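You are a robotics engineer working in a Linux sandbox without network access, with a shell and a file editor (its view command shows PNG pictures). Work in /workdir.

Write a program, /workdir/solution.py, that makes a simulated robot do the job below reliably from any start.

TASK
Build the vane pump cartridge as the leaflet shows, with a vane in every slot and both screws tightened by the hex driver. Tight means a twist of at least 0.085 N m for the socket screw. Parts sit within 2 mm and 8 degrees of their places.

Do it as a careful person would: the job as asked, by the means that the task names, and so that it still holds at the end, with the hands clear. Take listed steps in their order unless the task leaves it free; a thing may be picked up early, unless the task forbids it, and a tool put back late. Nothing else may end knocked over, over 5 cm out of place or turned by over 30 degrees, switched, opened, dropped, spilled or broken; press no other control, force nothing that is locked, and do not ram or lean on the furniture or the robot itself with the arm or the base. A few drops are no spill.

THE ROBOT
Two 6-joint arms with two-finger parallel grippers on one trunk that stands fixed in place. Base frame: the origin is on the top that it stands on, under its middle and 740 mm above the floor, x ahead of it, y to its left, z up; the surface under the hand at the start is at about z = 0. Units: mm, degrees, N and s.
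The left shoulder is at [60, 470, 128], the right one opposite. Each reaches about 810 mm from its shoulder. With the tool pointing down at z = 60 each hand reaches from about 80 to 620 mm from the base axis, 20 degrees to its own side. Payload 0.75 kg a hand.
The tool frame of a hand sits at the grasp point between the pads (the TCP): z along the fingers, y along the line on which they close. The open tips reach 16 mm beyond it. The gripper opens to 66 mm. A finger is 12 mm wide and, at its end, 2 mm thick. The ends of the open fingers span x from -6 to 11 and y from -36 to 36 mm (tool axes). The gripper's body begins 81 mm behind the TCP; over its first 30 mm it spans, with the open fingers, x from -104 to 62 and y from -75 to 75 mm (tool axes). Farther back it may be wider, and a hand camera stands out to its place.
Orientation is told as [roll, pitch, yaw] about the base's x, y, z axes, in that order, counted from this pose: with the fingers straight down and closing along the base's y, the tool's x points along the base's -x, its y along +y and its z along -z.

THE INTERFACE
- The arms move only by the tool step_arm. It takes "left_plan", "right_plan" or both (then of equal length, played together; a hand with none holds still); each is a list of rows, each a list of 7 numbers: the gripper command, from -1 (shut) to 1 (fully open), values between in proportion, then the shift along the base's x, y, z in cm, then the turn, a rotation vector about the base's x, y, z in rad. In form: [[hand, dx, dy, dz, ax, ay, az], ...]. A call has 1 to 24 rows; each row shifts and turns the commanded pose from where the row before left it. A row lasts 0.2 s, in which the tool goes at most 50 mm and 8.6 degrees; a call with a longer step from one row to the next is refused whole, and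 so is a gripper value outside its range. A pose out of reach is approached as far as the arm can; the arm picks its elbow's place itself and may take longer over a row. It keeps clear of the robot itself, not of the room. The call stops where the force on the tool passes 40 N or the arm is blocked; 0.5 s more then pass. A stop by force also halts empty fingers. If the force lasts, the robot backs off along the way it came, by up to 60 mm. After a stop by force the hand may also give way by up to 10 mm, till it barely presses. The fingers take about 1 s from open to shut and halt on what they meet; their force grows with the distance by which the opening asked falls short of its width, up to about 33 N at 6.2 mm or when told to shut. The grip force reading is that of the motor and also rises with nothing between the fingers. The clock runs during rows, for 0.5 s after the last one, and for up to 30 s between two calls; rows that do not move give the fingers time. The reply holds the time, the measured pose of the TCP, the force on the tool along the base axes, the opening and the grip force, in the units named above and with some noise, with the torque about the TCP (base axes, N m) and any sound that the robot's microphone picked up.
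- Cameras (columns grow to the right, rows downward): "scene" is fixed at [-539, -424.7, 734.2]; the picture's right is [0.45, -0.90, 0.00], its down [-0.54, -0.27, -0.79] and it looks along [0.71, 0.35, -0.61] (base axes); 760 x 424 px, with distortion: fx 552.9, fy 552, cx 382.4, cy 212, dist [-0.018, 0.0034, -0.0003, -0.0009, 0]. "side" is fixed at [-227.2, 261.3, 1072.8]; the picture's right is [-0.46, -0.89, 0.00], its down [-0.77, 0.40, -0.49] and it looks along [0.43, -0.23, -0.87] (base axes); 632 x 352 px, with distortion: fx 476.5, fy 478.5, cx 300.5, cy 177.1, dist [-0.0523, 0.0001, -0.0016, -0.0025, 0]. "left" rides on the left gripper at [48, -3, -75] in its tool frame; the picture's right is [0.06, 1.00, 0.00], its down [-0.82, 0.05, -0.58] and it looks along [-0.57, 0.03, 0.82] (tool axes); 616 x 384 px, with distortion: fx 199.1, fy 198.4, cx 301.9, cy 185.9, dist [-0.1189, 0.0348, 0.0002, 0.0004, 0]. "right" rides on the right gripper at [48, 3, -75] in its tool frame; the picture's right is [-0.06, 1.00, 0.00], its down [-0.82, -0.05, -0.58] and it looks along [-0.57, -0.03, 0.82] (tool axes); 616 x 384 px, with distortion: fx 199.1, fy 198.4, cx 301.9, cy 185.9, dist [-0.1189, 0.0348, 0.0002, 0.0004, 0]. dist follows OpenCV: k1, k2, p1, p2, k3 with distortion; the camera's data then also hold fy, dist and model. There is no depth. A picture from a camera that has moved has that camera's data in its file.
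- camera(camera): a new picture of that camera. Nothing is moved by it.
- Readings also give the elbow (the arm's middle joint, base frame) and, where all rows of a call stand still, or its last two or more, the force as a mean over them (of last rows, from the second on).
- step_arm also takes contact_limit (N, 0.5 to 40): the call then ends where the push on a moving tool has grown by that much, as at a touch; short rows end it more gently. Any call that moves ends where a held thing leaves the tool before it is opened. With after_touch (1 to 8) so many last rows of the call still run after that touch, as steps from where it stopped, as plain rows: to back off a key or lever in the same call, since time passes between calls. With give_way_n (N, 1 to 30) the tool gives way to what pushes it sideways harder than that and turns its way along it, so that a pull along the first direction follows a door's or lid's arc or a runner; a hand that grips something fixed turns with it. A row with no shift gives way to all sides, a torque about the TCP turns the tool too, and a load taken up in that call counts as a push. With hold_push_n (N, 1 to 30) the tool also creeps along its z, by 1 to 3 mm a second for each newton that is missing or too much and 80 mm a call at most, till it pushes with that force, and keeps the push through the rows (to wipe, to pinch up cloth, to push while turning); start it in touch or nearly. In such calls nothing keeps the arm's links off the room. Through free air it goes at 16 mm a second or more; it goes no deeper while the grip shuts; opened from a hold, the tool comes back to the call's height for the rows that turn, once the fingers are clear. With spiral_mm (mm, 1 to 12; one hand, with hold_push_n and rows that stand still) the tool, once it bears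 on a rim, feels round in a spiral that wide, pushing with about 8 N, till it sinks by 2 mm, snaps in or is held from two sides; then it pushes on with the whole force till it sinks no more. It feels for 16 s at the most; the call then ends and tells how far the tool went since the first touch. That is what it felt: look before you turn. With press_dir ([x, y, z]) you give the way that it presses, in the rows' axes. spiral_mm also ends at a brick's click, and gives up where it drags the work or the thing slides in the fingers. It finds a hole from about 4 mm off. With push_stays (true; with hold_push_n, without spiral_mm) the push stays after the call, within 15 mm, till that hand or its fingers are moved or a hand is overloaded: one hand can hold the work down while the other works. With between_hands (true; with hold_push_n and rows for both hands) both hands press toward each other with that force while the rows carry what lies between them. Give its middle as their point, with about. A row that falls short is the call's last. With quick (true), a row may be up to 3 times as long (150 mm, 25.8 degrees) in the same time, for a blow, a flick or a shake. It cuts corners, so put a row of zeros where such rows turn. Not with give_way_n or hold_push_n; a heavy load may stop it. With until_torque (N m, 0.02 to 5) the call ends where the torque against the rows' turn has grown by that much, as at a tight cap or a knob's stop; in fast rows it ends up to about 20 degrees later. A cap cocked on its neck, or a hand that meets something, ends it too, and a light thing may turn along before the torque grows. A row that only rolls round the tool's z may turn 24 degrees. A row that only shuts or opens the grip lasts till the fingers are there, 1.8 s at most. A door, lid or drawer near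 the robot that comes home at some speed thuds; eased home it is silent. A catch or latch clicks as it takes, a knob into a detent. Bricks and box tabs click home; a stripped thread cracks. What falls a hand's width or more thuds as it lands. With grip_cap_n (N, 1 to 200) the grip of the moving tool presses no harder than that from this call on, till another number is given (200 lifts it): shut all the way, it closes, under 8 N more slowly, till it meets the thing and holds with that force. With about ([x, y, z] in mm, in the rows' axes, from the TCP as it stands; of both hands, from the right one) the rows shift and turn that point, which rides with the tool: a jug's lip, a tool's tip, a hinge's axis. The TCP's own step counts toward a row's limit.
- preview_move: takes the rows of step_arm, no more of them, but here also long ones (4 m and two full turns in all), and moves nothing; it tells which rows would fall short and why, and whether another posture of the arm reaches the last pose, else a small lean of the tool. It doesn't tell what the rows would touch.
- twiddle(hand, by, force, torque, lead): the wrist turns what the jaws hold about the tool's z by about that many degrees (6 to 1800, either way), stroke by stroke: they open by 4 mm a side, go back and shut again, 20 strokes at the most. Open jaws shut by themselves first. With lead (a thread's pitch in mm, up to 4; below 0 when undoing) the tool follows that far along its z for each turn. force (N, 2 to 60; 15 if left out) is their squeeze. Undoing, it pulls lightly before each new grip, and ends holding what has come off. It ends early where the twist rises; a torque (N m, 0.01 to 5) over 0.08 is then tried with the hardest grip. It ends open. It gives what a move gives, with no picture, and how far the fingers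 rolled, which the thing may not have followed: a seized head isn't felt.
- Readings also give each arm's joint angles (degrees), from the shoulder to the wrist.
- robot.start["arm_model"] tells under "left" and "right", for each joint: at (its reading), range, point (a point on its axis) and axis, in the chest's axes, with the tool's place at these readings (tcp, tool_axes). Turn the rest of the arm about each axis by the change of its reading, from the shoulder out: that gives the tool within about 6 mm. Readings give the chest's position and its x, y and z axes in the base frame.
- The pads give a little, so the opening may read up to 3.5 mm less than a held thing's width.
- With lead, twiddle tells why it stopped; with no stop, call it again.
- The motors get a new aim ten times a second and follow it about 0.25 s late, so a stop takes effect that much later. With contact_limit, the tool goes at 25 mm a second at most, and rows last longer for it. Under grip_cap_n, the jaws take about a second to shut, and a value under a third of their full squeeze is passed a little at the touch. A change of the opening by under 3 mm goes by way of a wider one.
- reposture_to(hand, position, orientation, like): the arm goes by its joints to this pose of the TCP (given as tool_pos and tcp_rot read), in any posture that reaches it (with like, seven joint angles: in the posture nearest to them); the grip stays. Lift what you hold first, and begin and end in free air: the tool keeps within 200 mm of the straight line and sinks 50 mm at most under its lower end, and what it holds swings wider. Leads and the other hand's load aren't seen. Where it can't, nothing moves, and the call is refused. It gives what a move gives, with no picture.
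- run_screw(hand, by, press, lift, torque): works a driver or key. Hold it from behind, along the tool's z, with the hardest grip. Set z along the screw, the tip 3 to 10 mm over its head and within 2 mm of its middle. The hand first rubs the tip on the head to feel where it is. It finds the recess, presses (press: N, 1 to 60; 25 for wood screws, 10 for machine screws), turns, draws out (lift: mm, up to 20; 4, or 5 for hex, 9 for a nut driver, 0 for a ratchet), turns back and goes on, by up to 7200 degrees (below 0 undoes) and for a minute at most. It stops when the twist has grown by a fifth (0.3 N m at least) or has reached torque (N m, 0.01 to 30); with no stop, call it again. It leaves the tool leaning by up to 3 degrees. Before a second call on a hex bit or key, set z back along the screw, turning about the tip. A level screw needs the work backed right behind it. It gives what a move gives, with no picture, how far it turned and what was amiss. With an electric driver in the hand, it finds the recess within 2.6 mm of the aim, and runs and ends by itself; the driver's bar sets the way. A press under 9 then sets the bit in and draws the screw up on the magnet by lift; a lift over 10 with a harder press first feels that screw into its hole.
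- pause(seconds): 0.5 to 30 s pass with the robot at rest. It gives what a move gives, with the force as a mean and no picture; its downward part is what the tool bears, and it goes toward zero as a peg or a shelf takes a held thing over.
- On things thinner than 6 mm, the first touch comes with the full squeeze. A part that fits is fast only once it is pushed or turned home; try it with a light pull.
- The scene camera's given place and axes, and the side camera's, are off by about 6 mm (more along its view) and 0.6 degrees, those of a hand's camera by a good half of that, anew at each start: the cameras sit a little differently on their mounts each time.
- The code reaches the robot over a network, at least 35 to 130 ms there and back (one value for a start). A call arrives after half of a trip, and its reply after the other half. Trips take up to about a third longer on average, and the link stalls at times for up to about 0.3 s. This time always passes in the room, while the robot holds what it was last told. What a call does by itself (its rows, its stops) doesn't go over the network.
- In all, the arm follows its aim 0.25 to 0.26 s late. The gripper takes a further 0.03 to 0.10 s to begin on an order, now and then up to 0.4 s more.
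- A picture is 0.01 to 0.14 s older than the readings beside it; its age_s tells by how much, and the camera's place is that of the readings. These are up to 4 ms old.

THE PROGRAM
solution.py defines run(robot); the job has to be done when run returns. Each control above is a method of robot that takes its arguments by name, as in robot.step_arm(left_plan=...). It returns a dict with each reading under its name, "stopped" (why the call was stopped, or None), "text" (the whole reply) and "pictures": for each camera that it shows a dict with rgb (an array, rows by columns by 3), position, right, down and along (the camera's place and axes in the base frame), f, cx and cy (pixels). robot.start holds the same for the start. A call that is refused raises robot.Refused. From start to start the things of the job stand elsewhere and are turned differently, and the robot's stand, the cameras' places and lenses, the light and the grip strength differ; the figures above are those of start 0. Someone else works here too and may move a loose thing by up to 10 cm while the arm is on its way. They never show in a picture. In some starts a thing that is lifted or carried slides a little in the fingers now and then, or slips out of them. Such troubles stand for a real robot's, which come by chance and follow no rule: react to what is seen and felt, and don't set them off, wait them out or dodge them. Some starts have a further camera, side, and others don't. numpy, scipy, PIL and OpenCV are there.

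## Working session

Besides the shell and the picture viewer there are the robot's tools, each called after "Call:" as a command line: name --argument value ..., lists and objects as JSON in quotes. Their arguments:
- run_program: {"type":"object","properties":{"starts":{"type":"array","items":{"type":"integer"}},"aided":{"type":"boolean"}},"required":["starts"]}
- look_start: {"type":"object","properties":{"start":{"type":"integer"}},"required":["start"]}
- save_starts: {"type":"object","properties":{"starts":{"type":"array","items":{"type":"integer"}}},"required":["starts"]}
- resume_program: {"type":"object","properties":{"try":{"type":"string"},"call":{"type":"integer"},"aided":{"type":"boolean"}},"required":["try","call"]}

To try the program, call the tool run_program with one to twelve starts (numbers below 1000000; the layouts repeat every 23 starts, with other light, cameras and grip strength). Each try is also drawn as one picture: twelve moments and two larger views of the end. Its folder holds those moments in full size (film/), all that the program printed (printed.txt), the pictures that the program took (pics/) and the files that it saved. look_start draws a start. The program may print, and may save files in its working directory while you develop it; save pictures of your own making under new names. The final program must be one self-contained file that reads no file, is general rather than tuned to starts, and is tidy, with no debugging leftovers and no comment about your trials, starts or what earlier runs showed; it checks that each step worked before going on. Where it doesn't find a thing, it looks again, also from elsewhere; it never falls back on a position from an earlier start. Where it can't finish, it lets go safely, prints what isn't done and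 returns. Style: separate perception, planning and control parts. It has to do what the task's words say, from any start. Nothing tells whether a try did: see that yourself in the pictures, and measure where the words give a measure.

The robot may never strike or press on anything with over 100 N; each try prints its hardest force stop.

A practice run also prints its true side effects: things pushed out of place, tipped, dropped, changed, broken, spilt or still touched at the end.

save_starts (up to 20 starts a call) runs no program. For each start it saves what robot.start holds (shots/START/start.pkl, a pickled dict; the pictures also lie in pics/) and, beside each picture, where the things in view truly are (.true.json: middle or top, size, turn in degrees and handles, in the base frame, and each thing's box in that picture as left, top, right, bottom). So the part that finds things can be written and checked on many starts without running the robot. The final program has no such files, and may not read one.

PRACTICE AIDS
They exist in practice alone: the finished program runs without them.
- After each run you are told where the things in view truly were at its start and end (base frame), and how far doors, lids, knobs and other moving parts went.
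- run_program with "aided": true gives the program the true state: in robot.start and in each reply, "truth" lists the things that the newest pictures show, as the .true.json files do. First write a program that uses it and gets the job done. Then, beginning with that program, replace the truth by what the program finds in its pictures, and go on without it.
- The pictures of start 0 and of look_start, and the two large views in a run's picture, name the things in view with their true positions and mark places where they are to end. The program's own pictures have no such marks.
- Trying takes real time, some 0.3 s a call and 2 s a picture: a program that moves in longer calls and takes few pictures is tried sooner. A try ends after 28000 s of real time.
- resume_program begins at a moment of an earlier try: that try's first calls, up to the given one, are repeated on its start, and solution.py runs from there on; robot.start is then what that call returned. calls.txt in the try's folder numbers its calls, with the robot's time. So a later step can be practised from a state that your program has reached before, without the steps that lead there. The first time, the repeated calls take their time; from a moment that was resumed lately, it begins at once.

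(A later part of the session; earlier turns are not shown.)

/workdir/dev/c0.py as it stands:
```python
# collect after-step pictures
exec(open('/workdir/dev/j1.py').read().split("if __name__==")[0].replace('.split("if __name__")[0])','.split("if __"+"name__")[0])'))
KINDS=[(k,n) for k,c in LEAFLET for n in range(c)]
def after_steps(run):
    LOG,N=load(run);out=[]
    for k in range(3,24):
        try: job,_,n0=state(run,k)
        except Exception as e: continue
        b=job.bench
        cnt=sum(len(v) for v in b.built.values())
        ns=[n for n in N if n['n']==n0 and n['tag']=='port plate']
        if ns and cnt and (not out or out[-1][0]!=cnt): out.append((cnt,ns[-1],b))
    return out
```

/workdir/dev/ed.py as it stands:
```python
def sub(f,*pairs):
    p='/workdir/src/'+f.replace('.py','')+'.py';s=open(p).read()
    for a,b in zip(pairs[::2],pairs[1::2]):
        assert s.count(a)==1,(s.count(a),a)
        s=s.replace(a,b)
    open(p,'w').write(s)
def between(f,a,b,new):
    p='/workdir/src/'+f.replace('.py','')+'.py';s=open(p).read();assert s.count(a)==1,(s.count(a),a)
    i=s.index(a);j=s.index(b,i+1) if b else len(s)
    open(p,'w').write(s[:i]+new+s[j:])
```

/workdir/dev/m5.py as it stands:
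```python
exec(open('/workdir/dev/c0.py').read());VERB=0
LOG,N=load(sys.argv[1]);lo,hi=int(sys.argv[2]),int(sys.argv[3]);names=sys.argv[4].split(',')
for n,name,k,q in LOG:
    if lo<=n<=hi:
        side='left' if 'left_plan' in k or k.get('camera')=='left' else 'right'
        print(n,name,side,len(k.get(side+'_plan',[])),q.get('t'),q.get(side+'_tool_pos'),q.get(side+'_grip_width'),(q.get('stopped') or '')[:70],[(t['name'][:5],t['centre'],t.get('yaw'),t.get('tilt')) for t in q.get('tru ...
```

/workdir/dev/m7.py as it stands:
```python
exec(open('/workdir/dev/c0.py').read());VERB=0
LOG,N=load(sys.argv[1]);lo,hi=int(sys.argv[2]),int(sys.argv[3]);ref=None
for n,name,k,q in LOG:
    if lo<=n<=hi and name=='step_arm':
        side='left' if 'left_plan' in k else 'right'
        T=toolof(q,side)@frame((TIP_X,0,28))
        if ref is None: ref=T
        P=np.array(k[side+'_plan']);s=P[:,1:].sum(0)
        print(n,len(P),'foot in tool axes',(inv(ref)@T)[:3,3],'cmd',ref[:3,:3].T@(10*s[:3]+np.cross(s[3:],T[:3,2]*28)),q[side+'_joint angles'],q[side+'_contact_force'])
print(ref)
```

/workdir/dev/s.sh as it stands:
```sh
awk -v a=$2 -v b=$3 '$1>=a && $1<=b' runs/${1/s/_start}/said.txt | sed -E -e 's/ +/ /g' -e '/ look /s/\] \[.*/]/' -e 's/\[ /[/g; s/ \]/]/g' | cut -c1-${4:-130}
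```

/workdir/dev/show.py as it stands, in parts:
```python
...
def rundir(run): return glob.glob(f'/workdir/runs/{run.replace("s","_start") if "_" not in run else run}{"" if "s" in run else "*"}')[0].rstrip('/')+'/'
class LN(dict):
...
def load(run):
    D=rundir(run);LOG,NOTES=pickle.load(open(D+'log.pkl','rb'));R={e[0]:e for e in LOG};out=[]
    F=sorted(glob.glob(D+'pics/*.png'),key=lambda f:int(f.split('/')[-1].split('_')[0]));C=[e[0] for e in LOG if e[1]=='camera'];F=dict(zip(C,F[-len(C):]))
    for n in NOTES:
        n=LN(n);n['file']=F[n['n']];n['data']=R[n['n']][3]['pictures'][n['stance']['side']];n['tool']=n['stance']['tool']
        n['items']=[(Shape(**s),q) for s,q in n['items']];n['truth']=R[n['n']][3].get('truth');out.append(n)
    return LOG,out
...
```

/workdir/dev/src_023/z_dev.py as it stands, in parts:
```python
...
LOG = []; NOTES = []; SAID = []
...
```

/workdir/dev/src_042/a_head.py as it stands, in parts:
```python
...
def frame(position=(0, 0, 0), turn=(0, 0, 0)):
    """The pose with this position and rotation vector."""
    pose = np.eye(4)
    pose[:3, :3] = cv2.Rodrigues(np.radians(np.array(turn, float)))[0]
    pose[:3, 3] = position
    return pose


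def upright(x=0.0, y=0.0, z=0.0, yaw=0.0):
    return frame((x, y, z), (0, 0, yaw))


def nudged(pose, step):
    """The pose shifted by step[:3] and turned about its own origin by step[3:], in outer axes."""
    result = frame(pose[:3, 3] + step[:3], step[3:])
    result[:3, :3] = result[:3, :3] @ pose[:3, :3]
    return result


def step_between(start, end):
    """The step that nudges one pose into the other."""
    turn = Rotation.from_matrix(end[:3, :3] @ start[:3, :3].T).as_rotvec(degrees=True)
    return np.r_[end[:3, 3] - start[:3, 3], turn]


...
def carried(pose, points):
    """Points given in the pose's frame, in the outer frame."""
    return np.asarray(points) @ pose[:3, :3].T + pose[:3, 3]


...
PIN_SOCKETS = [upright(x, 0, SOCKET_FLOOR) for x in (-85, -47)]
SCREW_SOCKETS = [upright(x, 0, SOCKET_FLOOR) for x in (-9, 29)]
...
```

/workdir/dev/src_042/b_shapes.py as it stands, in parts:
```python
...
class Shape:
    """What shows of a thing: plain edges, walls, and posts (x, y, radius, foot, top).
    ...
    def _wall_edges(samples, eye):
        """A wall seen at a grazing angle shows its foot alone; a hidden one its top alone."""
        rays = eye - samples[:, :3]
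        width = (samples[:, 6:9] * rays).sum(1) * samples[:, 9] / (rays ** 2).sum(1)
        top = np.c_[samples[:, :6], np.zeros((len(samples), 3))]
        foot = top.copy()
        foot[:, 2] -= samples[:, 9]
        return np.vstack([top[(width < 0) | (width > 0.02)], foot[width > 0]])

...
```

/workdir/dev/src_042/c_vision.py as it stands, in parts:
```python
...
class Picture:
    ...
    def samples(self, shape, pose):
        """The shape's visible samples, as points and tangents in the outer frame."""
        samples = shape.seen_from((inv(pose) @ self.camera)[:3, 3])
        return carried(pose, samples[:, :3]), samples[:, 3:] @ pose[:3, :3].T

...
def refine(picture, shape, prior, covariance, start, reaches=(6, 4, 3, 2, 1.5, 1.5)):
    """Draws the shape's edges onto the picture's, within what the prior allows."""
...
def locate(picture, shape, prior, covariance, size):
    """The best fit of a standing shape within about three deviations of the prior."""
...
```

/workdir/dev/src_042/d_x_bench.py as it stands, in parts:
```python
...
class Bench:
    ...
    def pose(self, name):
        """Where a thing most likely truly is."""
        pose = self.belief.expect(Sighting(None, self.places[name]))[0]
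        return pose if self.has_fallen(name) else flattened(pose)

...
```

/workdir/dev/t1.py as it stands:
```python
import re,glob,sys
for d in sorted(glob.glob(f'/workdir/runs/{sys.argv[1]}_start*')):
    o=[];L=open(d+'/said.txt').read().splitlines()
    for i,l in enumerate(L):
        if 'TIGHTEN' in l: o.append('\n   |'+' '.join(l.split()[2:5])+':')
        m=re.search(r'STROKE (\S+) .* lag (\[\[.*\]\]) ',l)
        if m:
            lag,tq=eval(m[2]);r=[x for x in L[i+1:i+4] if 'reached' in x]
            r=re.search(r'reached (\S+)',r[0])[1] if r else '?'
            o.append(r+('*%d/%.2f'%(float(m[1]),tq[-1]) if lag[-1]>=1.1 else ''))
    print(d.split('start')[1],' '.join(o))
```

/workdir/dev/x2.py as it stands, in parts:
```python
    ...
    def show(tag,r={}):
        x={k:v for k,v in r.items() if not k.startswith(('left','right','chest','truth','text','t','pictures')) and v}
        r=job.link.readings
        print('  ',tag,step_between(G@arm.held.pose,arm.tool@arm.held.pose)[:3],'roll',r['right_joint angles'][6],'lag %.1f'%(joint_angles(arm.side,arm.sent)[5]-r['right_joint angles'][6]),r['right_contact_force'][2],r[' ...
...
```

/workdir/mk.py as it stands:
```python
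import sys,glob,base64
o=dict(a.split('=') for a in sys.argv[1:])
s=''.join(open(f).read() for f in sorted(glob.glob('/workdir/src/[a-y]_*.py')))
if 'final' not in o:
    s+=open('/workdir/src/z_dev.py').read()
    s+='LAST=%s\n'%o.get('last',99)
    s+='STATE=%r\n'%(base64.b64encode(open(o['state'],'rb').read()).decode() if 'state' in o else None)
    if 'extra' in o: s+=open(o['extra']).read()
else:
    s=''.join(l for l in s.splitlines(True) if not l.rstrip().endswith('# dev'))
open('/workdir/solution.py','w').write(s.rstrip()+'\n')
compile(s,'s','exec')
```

```bash
cd /workdir && python3 dev/m5.py 042s83 444 456 "top plate" 2>&1 | cut -c1-200; python3 dev/m7.py 042s83 446 455 | cut -c1-220
```

```text
444 step_arm left 1 684.0 [286.4, 319.7, 28.2] 35.7  [('top p', [287.0, 322.0, 12.0], -118.0, 0)]
445 step_arm left 4 685.4 [284.5, 320.4, 45.9] 35.7  [('top p', [285.0, 323.0, 29.0], -118.0, 0)]
446 step_arm left 22 690.4 [136.7, -50.5, 97.3] 35.7  [('top p', [135.0, -53.0, 80.0], -130.0, 2)]
447 step_arm left 10 693.0 [191.0, -76.6, 110.7] 35.7  [('top p', [190.0, -80.0, 94.0], -131.0, 0)]
448 camera left 0 None None None  [('top p', [190.0, -79.0, 93.0], -131.0, 0)]
449 step_arm left 5 694.3 [192.7, -73.1, 109.6] 35.7 stopped in row 3 (left hand): the force on the tool passed its limit a [('top p', [191.0, -76.0, 92.0], -131.0, 1)]
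450 step_arm left 2 695.3 [190.7, -65.5, 121.5] 35.7  [('top p', [189.0, -68.0, 104.0], -131.0, 2)]
451 camera left 0 None None None  [('top p', [189.0, -68.0, 104.0], -131.0, 2)]
452 step_arm left 5 697.2 [194.6, -79.0, 121.1] 35.7  [('top p', [193.0, -82.0, 104.0], -130.0, 2)]
453 step_arm left 5 698.2 [193.1, -72.9, 113.5] 35.7 stopped in row 3 (left hand): the force on the tool passed its limit a [('top p', [192.0, -76.0, 96.0], -130.0, 0)]
454 step_arm left 2 699.2 [192.1, -70.0, 129.6] 35.7  [('top p', [191.0, -73.0, 112.0], -130.0, 0)]
455 camera left 0 None None None  [('top p', [191.0, -73.0, 112.0], -130.0, 0)]
456 step_arm left 10 702.0 [134.6, -50.1, 81.8] 35.7  [('top p', [133.0, -53.0, 65.0], -130.0, 1)]
446 22 foot in tool axes [0. 0. 0.] cmd [-386.47  -98.64  -67.14] [80.9, 40.3, 0.0, 53.9, 1.8, 89.5, -18.2] [-4.3, 21.5, -7.9]
447 10 foot in tool axes [-17.37  57.15 -17.04] cmd [-14.44  57.69 -30.23] [75.8, 51.6, 0.0, 30.3, 2.0, 100.1, -23.7] [6.0, -26.9, -0.3]
449 5 foot in tool axes [-13.26  58.2  -15.86] cmd [3.25 2.05 2.41] [75.6, 51.6, 0.0, 30.6, 1.9, 100.8, -24.0] [-7.3, 26.4, -9.6]
450 2 foot in tool axes [ -5.01  54.17 -27.27] cmd [  9.2   -4.87 -33.1 ] [75.6, 50.4, 0.0, 30.4, 2.1, 103.2, -24.0] [2.0, -7.2, -11.0]
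452 5 foot in tool axes [-19.51  60.92 -27.64] cmd [-13.96   7.24  11.6 ] [75.6, 50.6, 0.0, 30.1, 1.9, 99.4, -23.7] [5.9, -23.5, -0.5]
453 5 foot in tool axes [-13.21  58.53 -19.71] cmd [ 2.34 -0.22 11.44] [75.6, 50.3, 0.0, 32.2, 1.8, 99.6, -23.7] [-1.7, 7.3, -2.9]
454 2 foot in tool axes [ -9.67  56.25 -35.57] cmd [  3.81  -2.6  -34.03] [75.6, 50.2, 0.0, 29.3, 1.9, 102.7, -23.7] [1.3, -4.5, -9.0]
[[  0.16   0.99  -0.04 136.05]
 [  0.99  -0.16   0.06 -45.57]
 [  0.05  -0.05  -1.    69.54]
 [  0.     0.     0.     1.  ]]
```

```bash
cd /workdir && bash dev/s.sh 042s87 50 85 260; bash dev/s.sh 042s91 145 185 200; python3 dev/t1.py 042
```

```text
 50 settled 1 [0.37 1.27 2.27 0.08 0.05 0.43]
 51 look port plate 249 283 [-0.49 1.59 -0.06 -0.55 0.14 0.22]
 52 settled 1 [-1.02 -0.43 0.06 0.07 -0.04 -0.04]
 53 look port plate 247 283 [0.06 -0.05 0.14 -0.01 -0.08 0.04]
 53 == step 3 fit pin 1 of 2 t 101.5
 53 TAKE pin left 6 9
 57 settled 1 [0.58 1.94 -0.46 -0.02 0.03 0.17]
 58 look screw block 85 102 [-15.47 -7.92 -0.99 -0.01 0.02 -2.03]
 59 settled 1 [-0.4 -0.75 2.43 -0.21 -0.05 0.1]
 60 look screw block 89 99 [0.19 -0.44 0.08 0.2 0.19 0.04]
 61 !! {'left hand out of reach, approached as far as the arm can': "row 4 (row 4: the arm would meet the robot's body; short by 5.0 mm and 0.0 degrees)"}
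 62 UNSETTLED 0 [-0.29 -1.1 -3.64 -0.07 0.08 0.02]
 63 !! {'left hand out of reach, approached as far as the arm can': "row 2 (row 2: the arm would meet the robot's body; short by 8.0 mm and 0.0 degrees)"}
 64 UNSETTLED 0 [0.03 -1.74 -32.31 -0.44 0.36 -0.26]
 64 gripped 21.8 0.0 [0.49 1.91 29.17 0.54 -0.17 -0.14]
 66 SETBACK the fingers missed the pin
 66 TAKE pin left 10 16
 68 settled 0 [0.18 -1.59 1.83 -1.05 0.57 0.16]
 69 look screw block 99 120 [1.71 0.65 -1.71 -0.45 -0.83 0.02]
 70 settled 1 [-0.49 1.4 0.02 0.12 0.03 -0.14]
 71 look screw block 88 106 [0.21 0.15 -0.89 0.13 -0.39 0.1]
 74 settled 3 [-0.19 0.18 1.42 -0.14 0.04 0.18]
 77 settled 3 [0.13 -0.63 -0.67 -0.08 0.01 -0.15]
 78 gripped 6.7 22.6 [0.56 -0.09 0.37 -0.09 -0.11 0.13]
 79 INSERT pin 2
 81 settled 1 [1.98 -0.15 0.74 -0.17 -0.08 -0.12]
 82 look port plate 231 246 [-19.66 -8.64 -1.48 -0.16 -0.79 -1.09]
 83 settled 1 [-0.28 0.29 0.69 -0.19 0.12 0.27]
 84 look port plate 248 271 [0.26 -0.62 0.23 0.08 -0.64 -0.05]
 85 settled 1 [-1.66 -0.03 0.19 -0.07 -0.08 -0.38]
 146 settled 1 [0.49 0.44 0.16 -0.15 -0.15 0.15]
 147 look cam ring 209 266 [0.38 2.29 0.93 0.3 -0.32 -0.16]
 148 settled 1 [-0.05 -0.05 0.05 0.16 0.07 -0.29]
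 149 look cam ring 209 258 [0.25 -0.15 0.13 0.22 0.32 0.02]
 151 settled 2 [0.07 0.11 -0.33 0.03 -0.08 -0.27]
 154 settled 3 [-0.21 0.07 -0.44 0.03 0.12 -0.]
 155 gripped 0.0 18.4 [-0.12 -0.27 -0.06 -0.11 0.15 0.01]
 157 SETBACK the fingers missed the cam ring
 157 TAKE cam ring right 18 15
 159 settled 1 [0.53 -0.71 -0.32 0.28 -0.18 -0.16]
 160 look cam ring 9 260 [-1.52 -0.13 0.3 0.02 0.02 1.27]
 161 settled 1 [-1.36 0.67 -0.9 0.18 0.11 -0.08]
 162 look cam ring 6 293 [0.34 1.57 0.11 0.13 -0.07 -0.07]
 162 LOST cam ring
 165 find cam ring 0.81 (291, 314, array([266.54, -316.43, -4.07]), array([0.01, -0.08]), 114)
 165 TAKE cam ring right 1 3
 167 settled 1 [-0.85 -0.69 0.09 -0.06 -0.11 0.15]
 168 look cam ring 217 270 [2.66 1.98 -0.23 0.3 0.33 -0.04]
 169 settled 1 [-0.38 -0.59 0.67 0.04 -0.12 -0.18]
 170 settled 1 [-0.02 0.35 -1.47 -0.15 0.27 0.02]
 171 gripped 17.2 24.6 [-0.56 -0.49 0.48 0.01 -0.1 0.19]
 172 INSERT cam ring 3
 174 settled 1 [-0.82 -0.43 1.68 -0.23 -0.19 0.26]
 175 held cam ring 144 186 [2.27 0.42 -0.54 -0.37 0.32 3.29]
 175 look port plate 170 207 [-0.76 -1.94 1.62 -0.32 0.33 0.12]
 175 spin 0.1 140 189 [-0.14 -0.39]
 176 settled 1 [1.23 0.52 0.12 0.02 -0.15 -0.25]
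 177 held cam ring 151 187 [0.04 0.05 -0.02 -0.06 0.19 0.01]
 177 look port plate 174 216 [0.01 -0.4 0.13 0.24 0.13 0.16]
 177 spin 0.1 136 189 [-0.19 -0.35]
 178 settled 1 [1.12 -1.02 -0.75 0.16 0.08 -0.13]
 179 held cam ring 146 187 [0.18 0.1 0.02 -0.02 0.34 -0.01]
 179 look port plate 118 144 [0.59 -0.52 -0.83 -0.05 -0.19 -0.05]
 179 spin 0.1 127 160 [-0.15 -0.34]
 180 settled 1 [-0.36 0.19 0.21 -0.2 0.09 0.14]
 185 settled 5 [-0.21 -0.19 -1.3 0.09 -0.12 -0.]
81 
   |0 210 165: 53.5 56.6 53.0 55.9 52.3 52.0 53.9 53.2 50.9 50.7 49.2 49.7 47.5 50.4*2201/0.27 53.5 53.0 49.9*2593/0.30 
   |1 0 315: 54.4 53.5 52.0 51.0 50.5 49.3 49.7*1958/0.29 49.9*1972/0.23
82 
   |0 195 315: 53.0 52.5 51.6 50.9 49.9 49.2 49.5*1924/0.19 49.9*1966/0.31 
   |1 30 150: 53.8 53.0 52.9 52.9 52.6 52.2 52.2 52.1 51.6 54.7 50.9 50.8 50.2 50.0 49.8*2250/0.21 53.6 47.5 49.7*2578/0.24
83 
   |0 195 315: 54.3 53.4 53.1 52.1 51.4 50.2 50.1*1932/0.15 50.4*1980/0.29 
   |1 30 165: 56.4 49.0 53.9 57.1 52.6 54.7 54.2 48.1 54.6 51.2 52.1 50.5 54.8 49.6 48.0 48.1 51.9*2456/0.20 
   |1 30 165: 
   |1 30 165: 48.1 50.3*2649/0.23 47.9 50.0*2842/0.22
84 
   |0 195 315: 53.4 51.5 51.0 49.5 51.7 47.8 49.0*1944/0.22 48.7*2006/0.27 
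   |1 30 165: 
   |1 30 165: 54.2 54.1 54.5 56.4 53.7 53.5 52.4 52.7 51.8 52.3 52.0 51.6 51.4 50.5 50.7*2428/0.23 50.6*2498/0.34
85 
86 
   |0 195 315: 53.2 52.7 51.8 50.2 50.2 49.3 49.0*1952/0.26 50.0*1966/0.34 
   |1 30 150: 53.5 53.0 52.8 52.9 53.1 52.1 52.0 51.7 51.7 54.5 50.4 50.2 53.4 52.2 49.5*2134/0.30 49.7*2176/0.37
87 
   |0 210 165: 54.0 53.4 53.5 60.7 50.7 53.5 55.9 52.8 51.7 51.5 54.2 51.5 53.0 50.9*2165/0.22 52.3*2255/0.29 
   |1 0 315: 52.1 51.2 50.9 49.9 52.7 46.7*1889/0.22 49.3*1903/0.25
88 
   |0 195 315: 51.7 51.4 50.6 49.3 48.9 47.9 49.2*1932/0.25 48.6*1980/0.28 
   |1 30 165: 53.1 53.2 53.1 52.1 52.2 51.1 51.3 50.8 50.8 
   |1 30 165: 49.6 50.4 50.6 49.4 49.3*2283/0.24 49.7*2311/0.30
89 
   |0 195 315: 54.1 53.1 52.7 51.2 51.0 49.4 49.8*1966/0.19 50.0*1994/0.28 
   |1 30 165: 54.4 56.1 53.3 53.9 52.7 54.8 52.4 55.9 51.3 51.7 50.7 53.2 50.4 50.4*2201/0.22 50.1*2257/0.22
90 
   |0 210 165: 54.0 55.9 53.8 53.0 54.7 52.4 55.0 51.2 53.4 50.8 49.8 49.7 49.9*2076/0.31 49.8*2118/0.30 
   |1 15 315: 53.9 52.0 51.6 50.9 50.4 49.3 48.8*2002/0.29 49.1*2058/0.35
91 
   |0 210 165: 57.0 53.5 52.6 53.0 52.7 54.7 52.2 51.9 51.2 50.6 54.2 51.1 50.4 50.0 50.4*2366/0.19 51.1*2422/0.15 
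   |1 15 315: 53.8 52.9 51.8 51.7 50.8 49.6*1889/0.22 49.7*1917/0.30
92 
   |0 195 315: 54.2 51.7 51.5 50.8 49.7 49.4 49.7*1930/0.25 50.0*1972/0.24 
   |1 30 165: 54.4 56.2 53.8 52.9 52.5 52.8 52.3 51.8 51.6 50.9 51.1 50.3 50.6 49.9 49.8*2442/0.31 49.7*2456/0.26
```

```bash
cd /workdir && cat > dev/h11.py <<'E'
exec(open('/workdir/dev/show.py').read().split("if __name__")[0])
import re
out=pickle.load(open('/workdir/dev/h9.pkl','rb'))
C=[];last=None
for run,kind,looks,e in out:
    if kind=='vane' or abs(e)>10: continue
    if run!=last: LOG,N=load(run);last=run;S=open(rundir(run)+'said.txt').read()
    n=[n for n in N if n['n']==looks[-1]][0]
    C.append((run,kind,n['n'],e,dict(n),))
pickle.dump([(a,b,c,d,{k:v for k,v in n.items() if k!='items'},[(vars(s),p) for s,p in n['items']]) for a,b,c,d,n in C],open('/workdir/dev/h11.pkl','wb'))
E
python3 dev/h11.py; cat > dev/h12.py <<'E'
exec(open('/workdir/dev/show.py').read().split("if __name__")[0])
C=pickle.load(open('/workdir/dev/h11.pkl','rb'))
def walls(lo,hi,drop):
    def f(samples, eye):
        rays = eye - samples[:, :3]
        width = (samples[:, 6:9] * rays).sum(1) * samples[:, 9] / (rays ** 2).sum(1)
        top = np.c_[samples[:, :6], np.zeros((len(samples), 3))]
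        foot = top.copy()
        foot[:, 2] -= samples[:, 9]
        return np.vstack([top[(width < 0) | (width > hi)], foot[(width > 0)&((width<lo)|(width>hi)|(not drop))]])
    return staticmethod(f)
V={'old':(walls(0,.02,0),0),'drop':(walls(.005,.02,1),0),'both.01':(walls(0,.01,0),0),'n.5':(walls(0,.02,0),.5),'n.75':(walls(0,.02,0),.75),'n1':(walls(0,.02,0),1),'n1foot':(walls(0,9,0),1)}
R={k:[] for k in V};H={k:[] for k in V}
rng=np.random.default_rng(0)
for run,kind,nn,e,n,items in C:
    p=LN(n)['pic'];shape,pose=Shape(**items[0][0]),items[0][1]
    sock=min(PIN_SOCKETS+SCREW_SOCKETS,key=lambda s:norm((pose@s-n['tool'])[:2,3]))
    ray=p.camera[:3,3]-carried(pose@sock,(0,0,14));true=frame(ray/ray[2]*e)@pose
    sd=np.array([2.5,2.5,2.5,.7,.7,.8]);prior=nudged(true,.7*sd*rng.normal(size=6));s0=p.smooth
    for k,(w,g) in V.items():
        Shape._wall_edges=w;p.smooth=np.float32(s0*((150+10)/(s0.mean(2,keepdims=True)+10))**g)
        f=locate(p,shape,prior,np.diag(2*sd**2),105)
        R[k].append(carried(f.pose@sock,(0,0,30))-carried(true@sock,(0,0,30)));H[k].append(f.share)
for k in V:
    A=np.array(R[k]);print(k,'z',A[:,2].mean().round(2),A[:,2].std().round(2),np.sort(A[:,2])[[0,1,2,3,4,-5,-4,-3,-2,-1]].round(1),'xy',np.sort(norm(A[:,:2],axis=1))[[70,-10,-3,-2,-1]].round(1),'share',np.percentile(H[k],[0,5,50]).round(2))
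E
python3 mk.py >/dev/null; time python3 dev/h12.py
```

```text
old z 0.26 0.89 [-5.6 -5.  -1.6 -1.2 -0.9  1.7  1.7  1.8  1.8  2.8] xy [0.2 0.6 1.3 1.5 1.9] share [0.45 0.79 0.88]
drop z 0.42 0.61 [-1.2 -1.1 -0.8 -0.8 -0.8  1.7  1.7  1.8  1.8  2.8] xy [0.2 0.7 1.1 1.3 1.8] share [0.65 0.73 0.86]
both.01 z 0.29 0.84 [-5.2 -4.5 -1.6 -0.9 -0.8  1.7  1.7  1.8  1.8  2.8] xy [0.2 0.6 1.1 1.1 1.4] share [0.7  0.78 0.88]
n.5 z -0.04 1.06 [-6.1 -5.7 -4.9 -1.6 -1.3  1.4  1.5  1.6  1.6  3.1] xy [0.2 0.7 1.5 1.8 2.4] share [0.66 0.77 0.86]
n.75 z -0.35 1.25 [-6.1 -5.6 -5.4 -4.6 -2.2  1.3  1.5  1.6  1.7  2.9] xy [0.3 0.9 1.8 2.1 2.3] share [0.59 0.73 0.83]
n1 z -0.59 1.24 [-3.4 -3.  -2.9 -2.7 -2.7  1.4  1.5  1.5  1.6  2.9] xy [0.4 1.2 1.4 1.5 1.9] share [0.53 0.61 0.8 ]
n1foot z -0.61 1.24 [-3.4 -3.  -2.9 -2.7 -2.7  1.4  1.5  1.5  1.6  2.9] xy [0.4 1.3 1.4 1.5 1.9] share [0.59 0.66 0.8 ]
real	1m23.398s
user	1m22.793s
sys	0m0.780s
```

```bash
cd /workdir && sed -e "s/if kind=='vane' or abs(e)>10: continue/if kind!='vane' or abs(e)>4 or run[:3] not in ('039','042'): continue/" -e 's/h11.pkl/h11v.pkl/' dev/h11.py > dev/h11v.py && python3 dev/h11v.py && sed -e 's/h11.pkl/h11v.pkl/' -e 's/PIN_SOCKETS+SCREW_SOCKETS/VANE_SOCKETS/' -e "s/,'both.01'.*}/}/" -e 's/ray\[2\]\*e)/ray[2]*(e+.75))/' dev/h12.py > dev/h12v.py && python3 dev/h12v.py
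```

```text
old z -0.03 0.57 [-1.7 -1.3 -1.3 -1.2 -1.2  1.4  1.5  1.6  1.9  2.1] xy [0.1 0.6 2.  2.2 3.3] share [0.62 0.83 0.92]
drop z 0.01 0.57 [-1.9 -1.4 -1.2 -1.2 -1.1  1.5  1.5  1.6  1.9  2.1] xy [0.1 0.6 0.9 1.  2. ] share [0.64 0.84 0.91]
```

```bash
cd /workdir && cat > dev/h13.py <<'E'
exec(open('/workdir/dev/h12.py').read().split("V={")[0])
from collections import defaultdict
R=defaultdict(list)
for run in ['042s%d'%s for s in range(81,93)]:
    LOG,N=load(run)
    for i,n in enumerate(N):
        if n['tag'] not in ('port plate','cam ring','top plate') or (n['tag']=='port plate' and i%3 and not n['stance']['load']): continue
        p=n['pic'];shape,pose=n['items'][0];F=[]
        for w in (walls(0,.02,0),walls(.005,.02,1)):
            Shape._wall_edges=w;F.append(refine(p,shape,pose,np.diag([1.5,1.5,1,.5,.5,1])**2,pose,(3,2,1.5,1.5)))
        R[n['tag'],n['held'] and n['held']['name']].append(np.r_[step_between(F[0].pose@upright(z=25),F[1].pose@upright(z=25)),F[0].share,F[1].share,F[1].shown/F[0].shown])
for k,A in R.items():
    A=np.array(A);print(k,len(A),A.mean(0).round(2),abs(A[:,:6]).max(0).round(2))
E
python3 dev/h13.py
```

```text
('port plate', None) 102 [ 0.    0.    0.   -0.   -0.   -0.01  0.8   0.8   0.99] [0.13 0.57 0.39 0.27 0.06 0.17]
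('cam ring', None) 50 [ 0.02 -0.03  0.14  0.01  0.04 -0.01  0.78  0.78  0.93] [0.61 0.37 0.94 0.2  0.4  0.21]
('top plate', None) 49 [ 0.04  0.01 -0.08  0.01 -0.01  0.01  0.75  0.74  0.94] [0.6  1.25 1.07 0.23 0.16 0.69]
('port plate', 'pin') 23 [-0.   -0.    0.01 -0.01 -0.   -0.    0.88  0.88  0.99] [0.02 0.08 0.15 0.12 0.03 0.02]
('port plate', 'rotor') 34 [-0.02 -0.    0.    0.    0.01 -0.02  0.87  0.88  0.99] [0.54 0.17 0.06 0.07 0.23 0.62]
('port plate', 'cam ring') 39 [ 0.    0.    0.03  0.    0.   -0.    0.8   0.79  0.97] [0.09 0.19 0.36 0.14 0.13 0.15]
('port plate', 'vane') 77 [-0.01  0.   -0.01  0.01  0.04  0.    0.77  0.77  0.98] [0.24 0.27 0.3  0.79 0.58 0.29]
('port plate', 'top plate') 35 [0.02 0.03 0.1  0.04 0.02 0.01 0.76 0.77 0.96] [0.22 0.13 0.32 0.15 0.18 0.09]
('port plate', 'screw') 14 [-0.01  0.01 -0.02  0.01  0.01  0.01  0.73  0.73  0.99] [0.18 0.14 0.22 0.08 0.1  0.1 ]
('port plate', 'hex driver') 134 [ 0.   -0.03  0.13  0.   -0.   -0.    0.71  0.73  0.96] [0.57 0.31 0.65 0.22 0.27 0.19]
```

```bash
cd /workdir && python3 - <<'E'
exec(open('dev/ed.py').read())
sub('b_shapes','''"""A wall seen at a grazing angle shows its foot alone; a hidden one its top alone."""''','''"""A hidden wall shows its top alone; at a grazing angle top and foot blur, and both are left out."""''',
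'''top[(width < 0) | (width > 0.02)], foot[width > 0]])''','''top[(width < 0) | (width > 0.02)], foot[(abs(width - 0.0025) < 0.0025) | (width > 0.02)]])''')
sub('b_shapes','''        return np.vstack([top[(width < 0) | (width > 0.02)], foot[(abs(width - 0.0025) < 0.0025) | (width > 0.02)]])''','''        hidden, edge_on, plain = width < 0, width < 0.005, width > 0.02
        return np.vstack([top[hidden | plain], foot[edge_on & ~hidden | plain]])''')
E
bash dev/s.sh 042s91 600 800 200 | grep -v "cap \|settled" | cut -c1-190 | head -100
```

```text
 601 held driver [-0.91 -0.09 98.]
 601 look port plate 246 323 [-0.48 -0.32 -0.3 -0.05 -0.37 0.75]
 615 STROKE 165.0 [-0.9 -0.1 98.] dz [0. -0.1 -0.7] lag [[0.0, 0.06, 0.26, -0.14], [0.0, 0.02, 0.01, 0.03]] [(16, 71)]
 616 reached 57.0 [-1.46 -0.73] misses 0 floor 54.5
 622 held driver [-3.35 -0.77 97.64]
 622 look port plate 230 330 [-0.23 -0.22 -0.17 -0.11 -0.26 0.12]
 624 look port plate 182 251 [0.08 0.28 -0.2 0. -0.44 0.07]
 635 STROKE 330.0 [-3.3 -0.8 97.6] dz [0. -2.6 -2.9] lag [[0.0, 0.26, 0.26, 0.16], [0.0, 0.03, 0.04, 0.03]] [(16, 71)]
 636 reached 53.5 [0.2 -1.9] misses 1 floor 54.5
 643 held driver [1.72 0.25 97.93]
 643 look port plate 219 322 [0.38 -0.03 -0. 0.29 -0.04 -0.09]
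 652 STROKE 495.0 [1.7 0.3 97.9] dz [0. -0.5 -3.2] lag [[0.0, 0.36, 0.26, 0.26], [0.0, 0.01, 0.02, 0.04]] [(16, 72)]
 653 reached 52.6 [-1.65 0.96] misses 0 floor 53.5
 659 held driver [-2.43 -2.22 97.31]
 659 look port plate 237 330 [0.6 0.05 -0.03 0.11 -0.34 -0.04]
 666 STROKE 660.0 [-2.4 -2.2 97.3] dz [0. -2.4 -2.7] lag [[0.0, 0.12, 0.42, -0.08], [0.0, 0.03, 0.01, 0.01]] [(16, 72)]
 667 reached 53.0 [-1.89 -1.26] misses 0 floor 52.6
 673 held driver [0.07 -0.43 97.58]
 673 look port plate 228 312 [1.07 0.41 -0.69 0.03 -0.56 -0.02]
 682 STROKE 825.0 [0.1 -0.4 97.6] dz [0. -0.2 -3.1] lag [[0.0, -0.04, 0.16, 0.26], [0.0, 0.01, 0.01, 0.05]] [(16, 72)]
 683 reached 52.7 [-1.3 -0.74] misses 0 floor 53.0
 688 held driver [-0.66 -1.02 97.36]
 688 look port plate 236 327 [0.97 0.25 -0.49 0.22 -0.4 0.05]
 694 STROKE 990.0 [-0.7 -1. 97.4] dz [0. -0.4 -0.5] lag [[0.0, 0.03, 0.03, 0.23], [0.0, 0.02, -0.02, 0.0]] [(16, 72)]
 695 reached 54.7 [-2.57 0.35] misses 0 floor 52.7
 701 held driver [0.82 -1.44 97.21]
 701 look port plate 226 313 [1.17 -0.33 -0.45 -0.11 -0.59 0.11]
 703 look port plate 185 240 [0.08 0.3 -0.31 0.04 -0.21 0.03]
 709 STROKE 1155.0 [0.8 -1.4 97.2] dz [0. -2.6 -3.2] lag [[0.0, 0.02, 0.02, 0.02], [0.0, 0.05, 0.02, 0.03]] [(16, 72)]
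 710 reached 52.2 [-2.4 0.8] misses 1 floor 53.4
 716 held driver [-1.59 -1.45 96.91]
 716 look port plate 231 326 [0.99 -0.32 -0.29 -0.13 -0.31 -0.28]
 726 STROKE 1320.0 [-1.6 -1.4 96.9] dz [0. -1.1 -2.8] lag [[0.0, 0.01, 0.11, 0.51], [0.0, 0.0, 0.02, 0.02]] [(16, 72)]
 727 reached 51.9 [-1.12 -0.67] misses 0 floor 52.2
 733 held driver [1.1 0. 97.09]
 733 look port plate 223 307 [1.63 -0.23 -0.41 0.07 -0.59 0.11]
 743 STROKE 1485.0 [1.1 0. 97.1] dz [0. -0.3 -3.1] lag [[0.0, 0.18, -0.02, 0.18], [0.0, 0.04, 0.0, 0.02]] [(16, 72)]
 744 reached 51.2 [-1.57 -1.] misses 0 floor 51.9
 750 held driver [-0.71 -1.86 96.41]
 750 look port plate 233 332 [0.63 0.15 0.36 0.03 -0.04 0.05]
 759 STROKE 1650.0 [-0.7 -1.9 96.4] dz [0. -0.2 -3.] lag [[0.0, 0.07, 0.17, -0.03], [0.0, -0.03, 0.03, -0.02]] [(16, 72)]
 760 reached 50.6 [-1.57 -1.44] misses 0 floor 51.2
 765 held driver [1.18 -0.34 96.53]
 765 look port plate 215 310 [0.96 -0.3 -0.18 -0.1 -0.49 0.09]
 767 look port plate 173 243 [0.49 -0.23 -0.28 0.01 -0.27 0.23]
 786 STROKE 1815.0 [1.2 -0.3 96.5] dz [0. -0.4 -0.6] lag [[-0.12, -0.12, 0.08, 0.08], [0.0, 0.02, 0.01, 0.03]] [(16, 72)]
 787 reached 54.2 [-2.71 -0.45] misses 0 floor 50.6
 794 held driver [-1.23 -0.51 96.22]
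 794 look port plate 236 330 [0.95 0. -0.5 -0.03 -0.44 -0.09]
 796 look port plate 186 247 [0.47 -0.04 -0.35 -0.07 -0.13 0.18]
```

```bash
cd /workdir && python3 dev/lint.py; python3 mk.py && diff -r dev/src_042 src; python3 -c "import solution"
```

```text
unused globals []
2214 lines
diff -r dev/src_042/b_shapes.py src/b_shapes.py
76c76
<         """A wall seen at a grazing angle shows its foot alone; a hidden one its top alone."""
---
>         """A hidden wall shows its top alone; at a grazing angle top and foot blur, and both are left out."""
82c82,83
<         return np.vstack([top[(width < 0) | (width > 0.02)], foot[width > 0]])
---
>         hidden, edge_on, plain = width < 0, width < 0.005, width > 0.02
>         return np.vstack([top[hidden | plain], foot[edge_on & ~hidden | plain]])
diff -r dev/src_042/g_job.py src/g_job.py
165c165
<                          + (view_cost(local) if name == "port plate" else 0) for local in options])
---
>                          + view_cost(local) * (name in ("port plate", "screw block")) for local in options])
```

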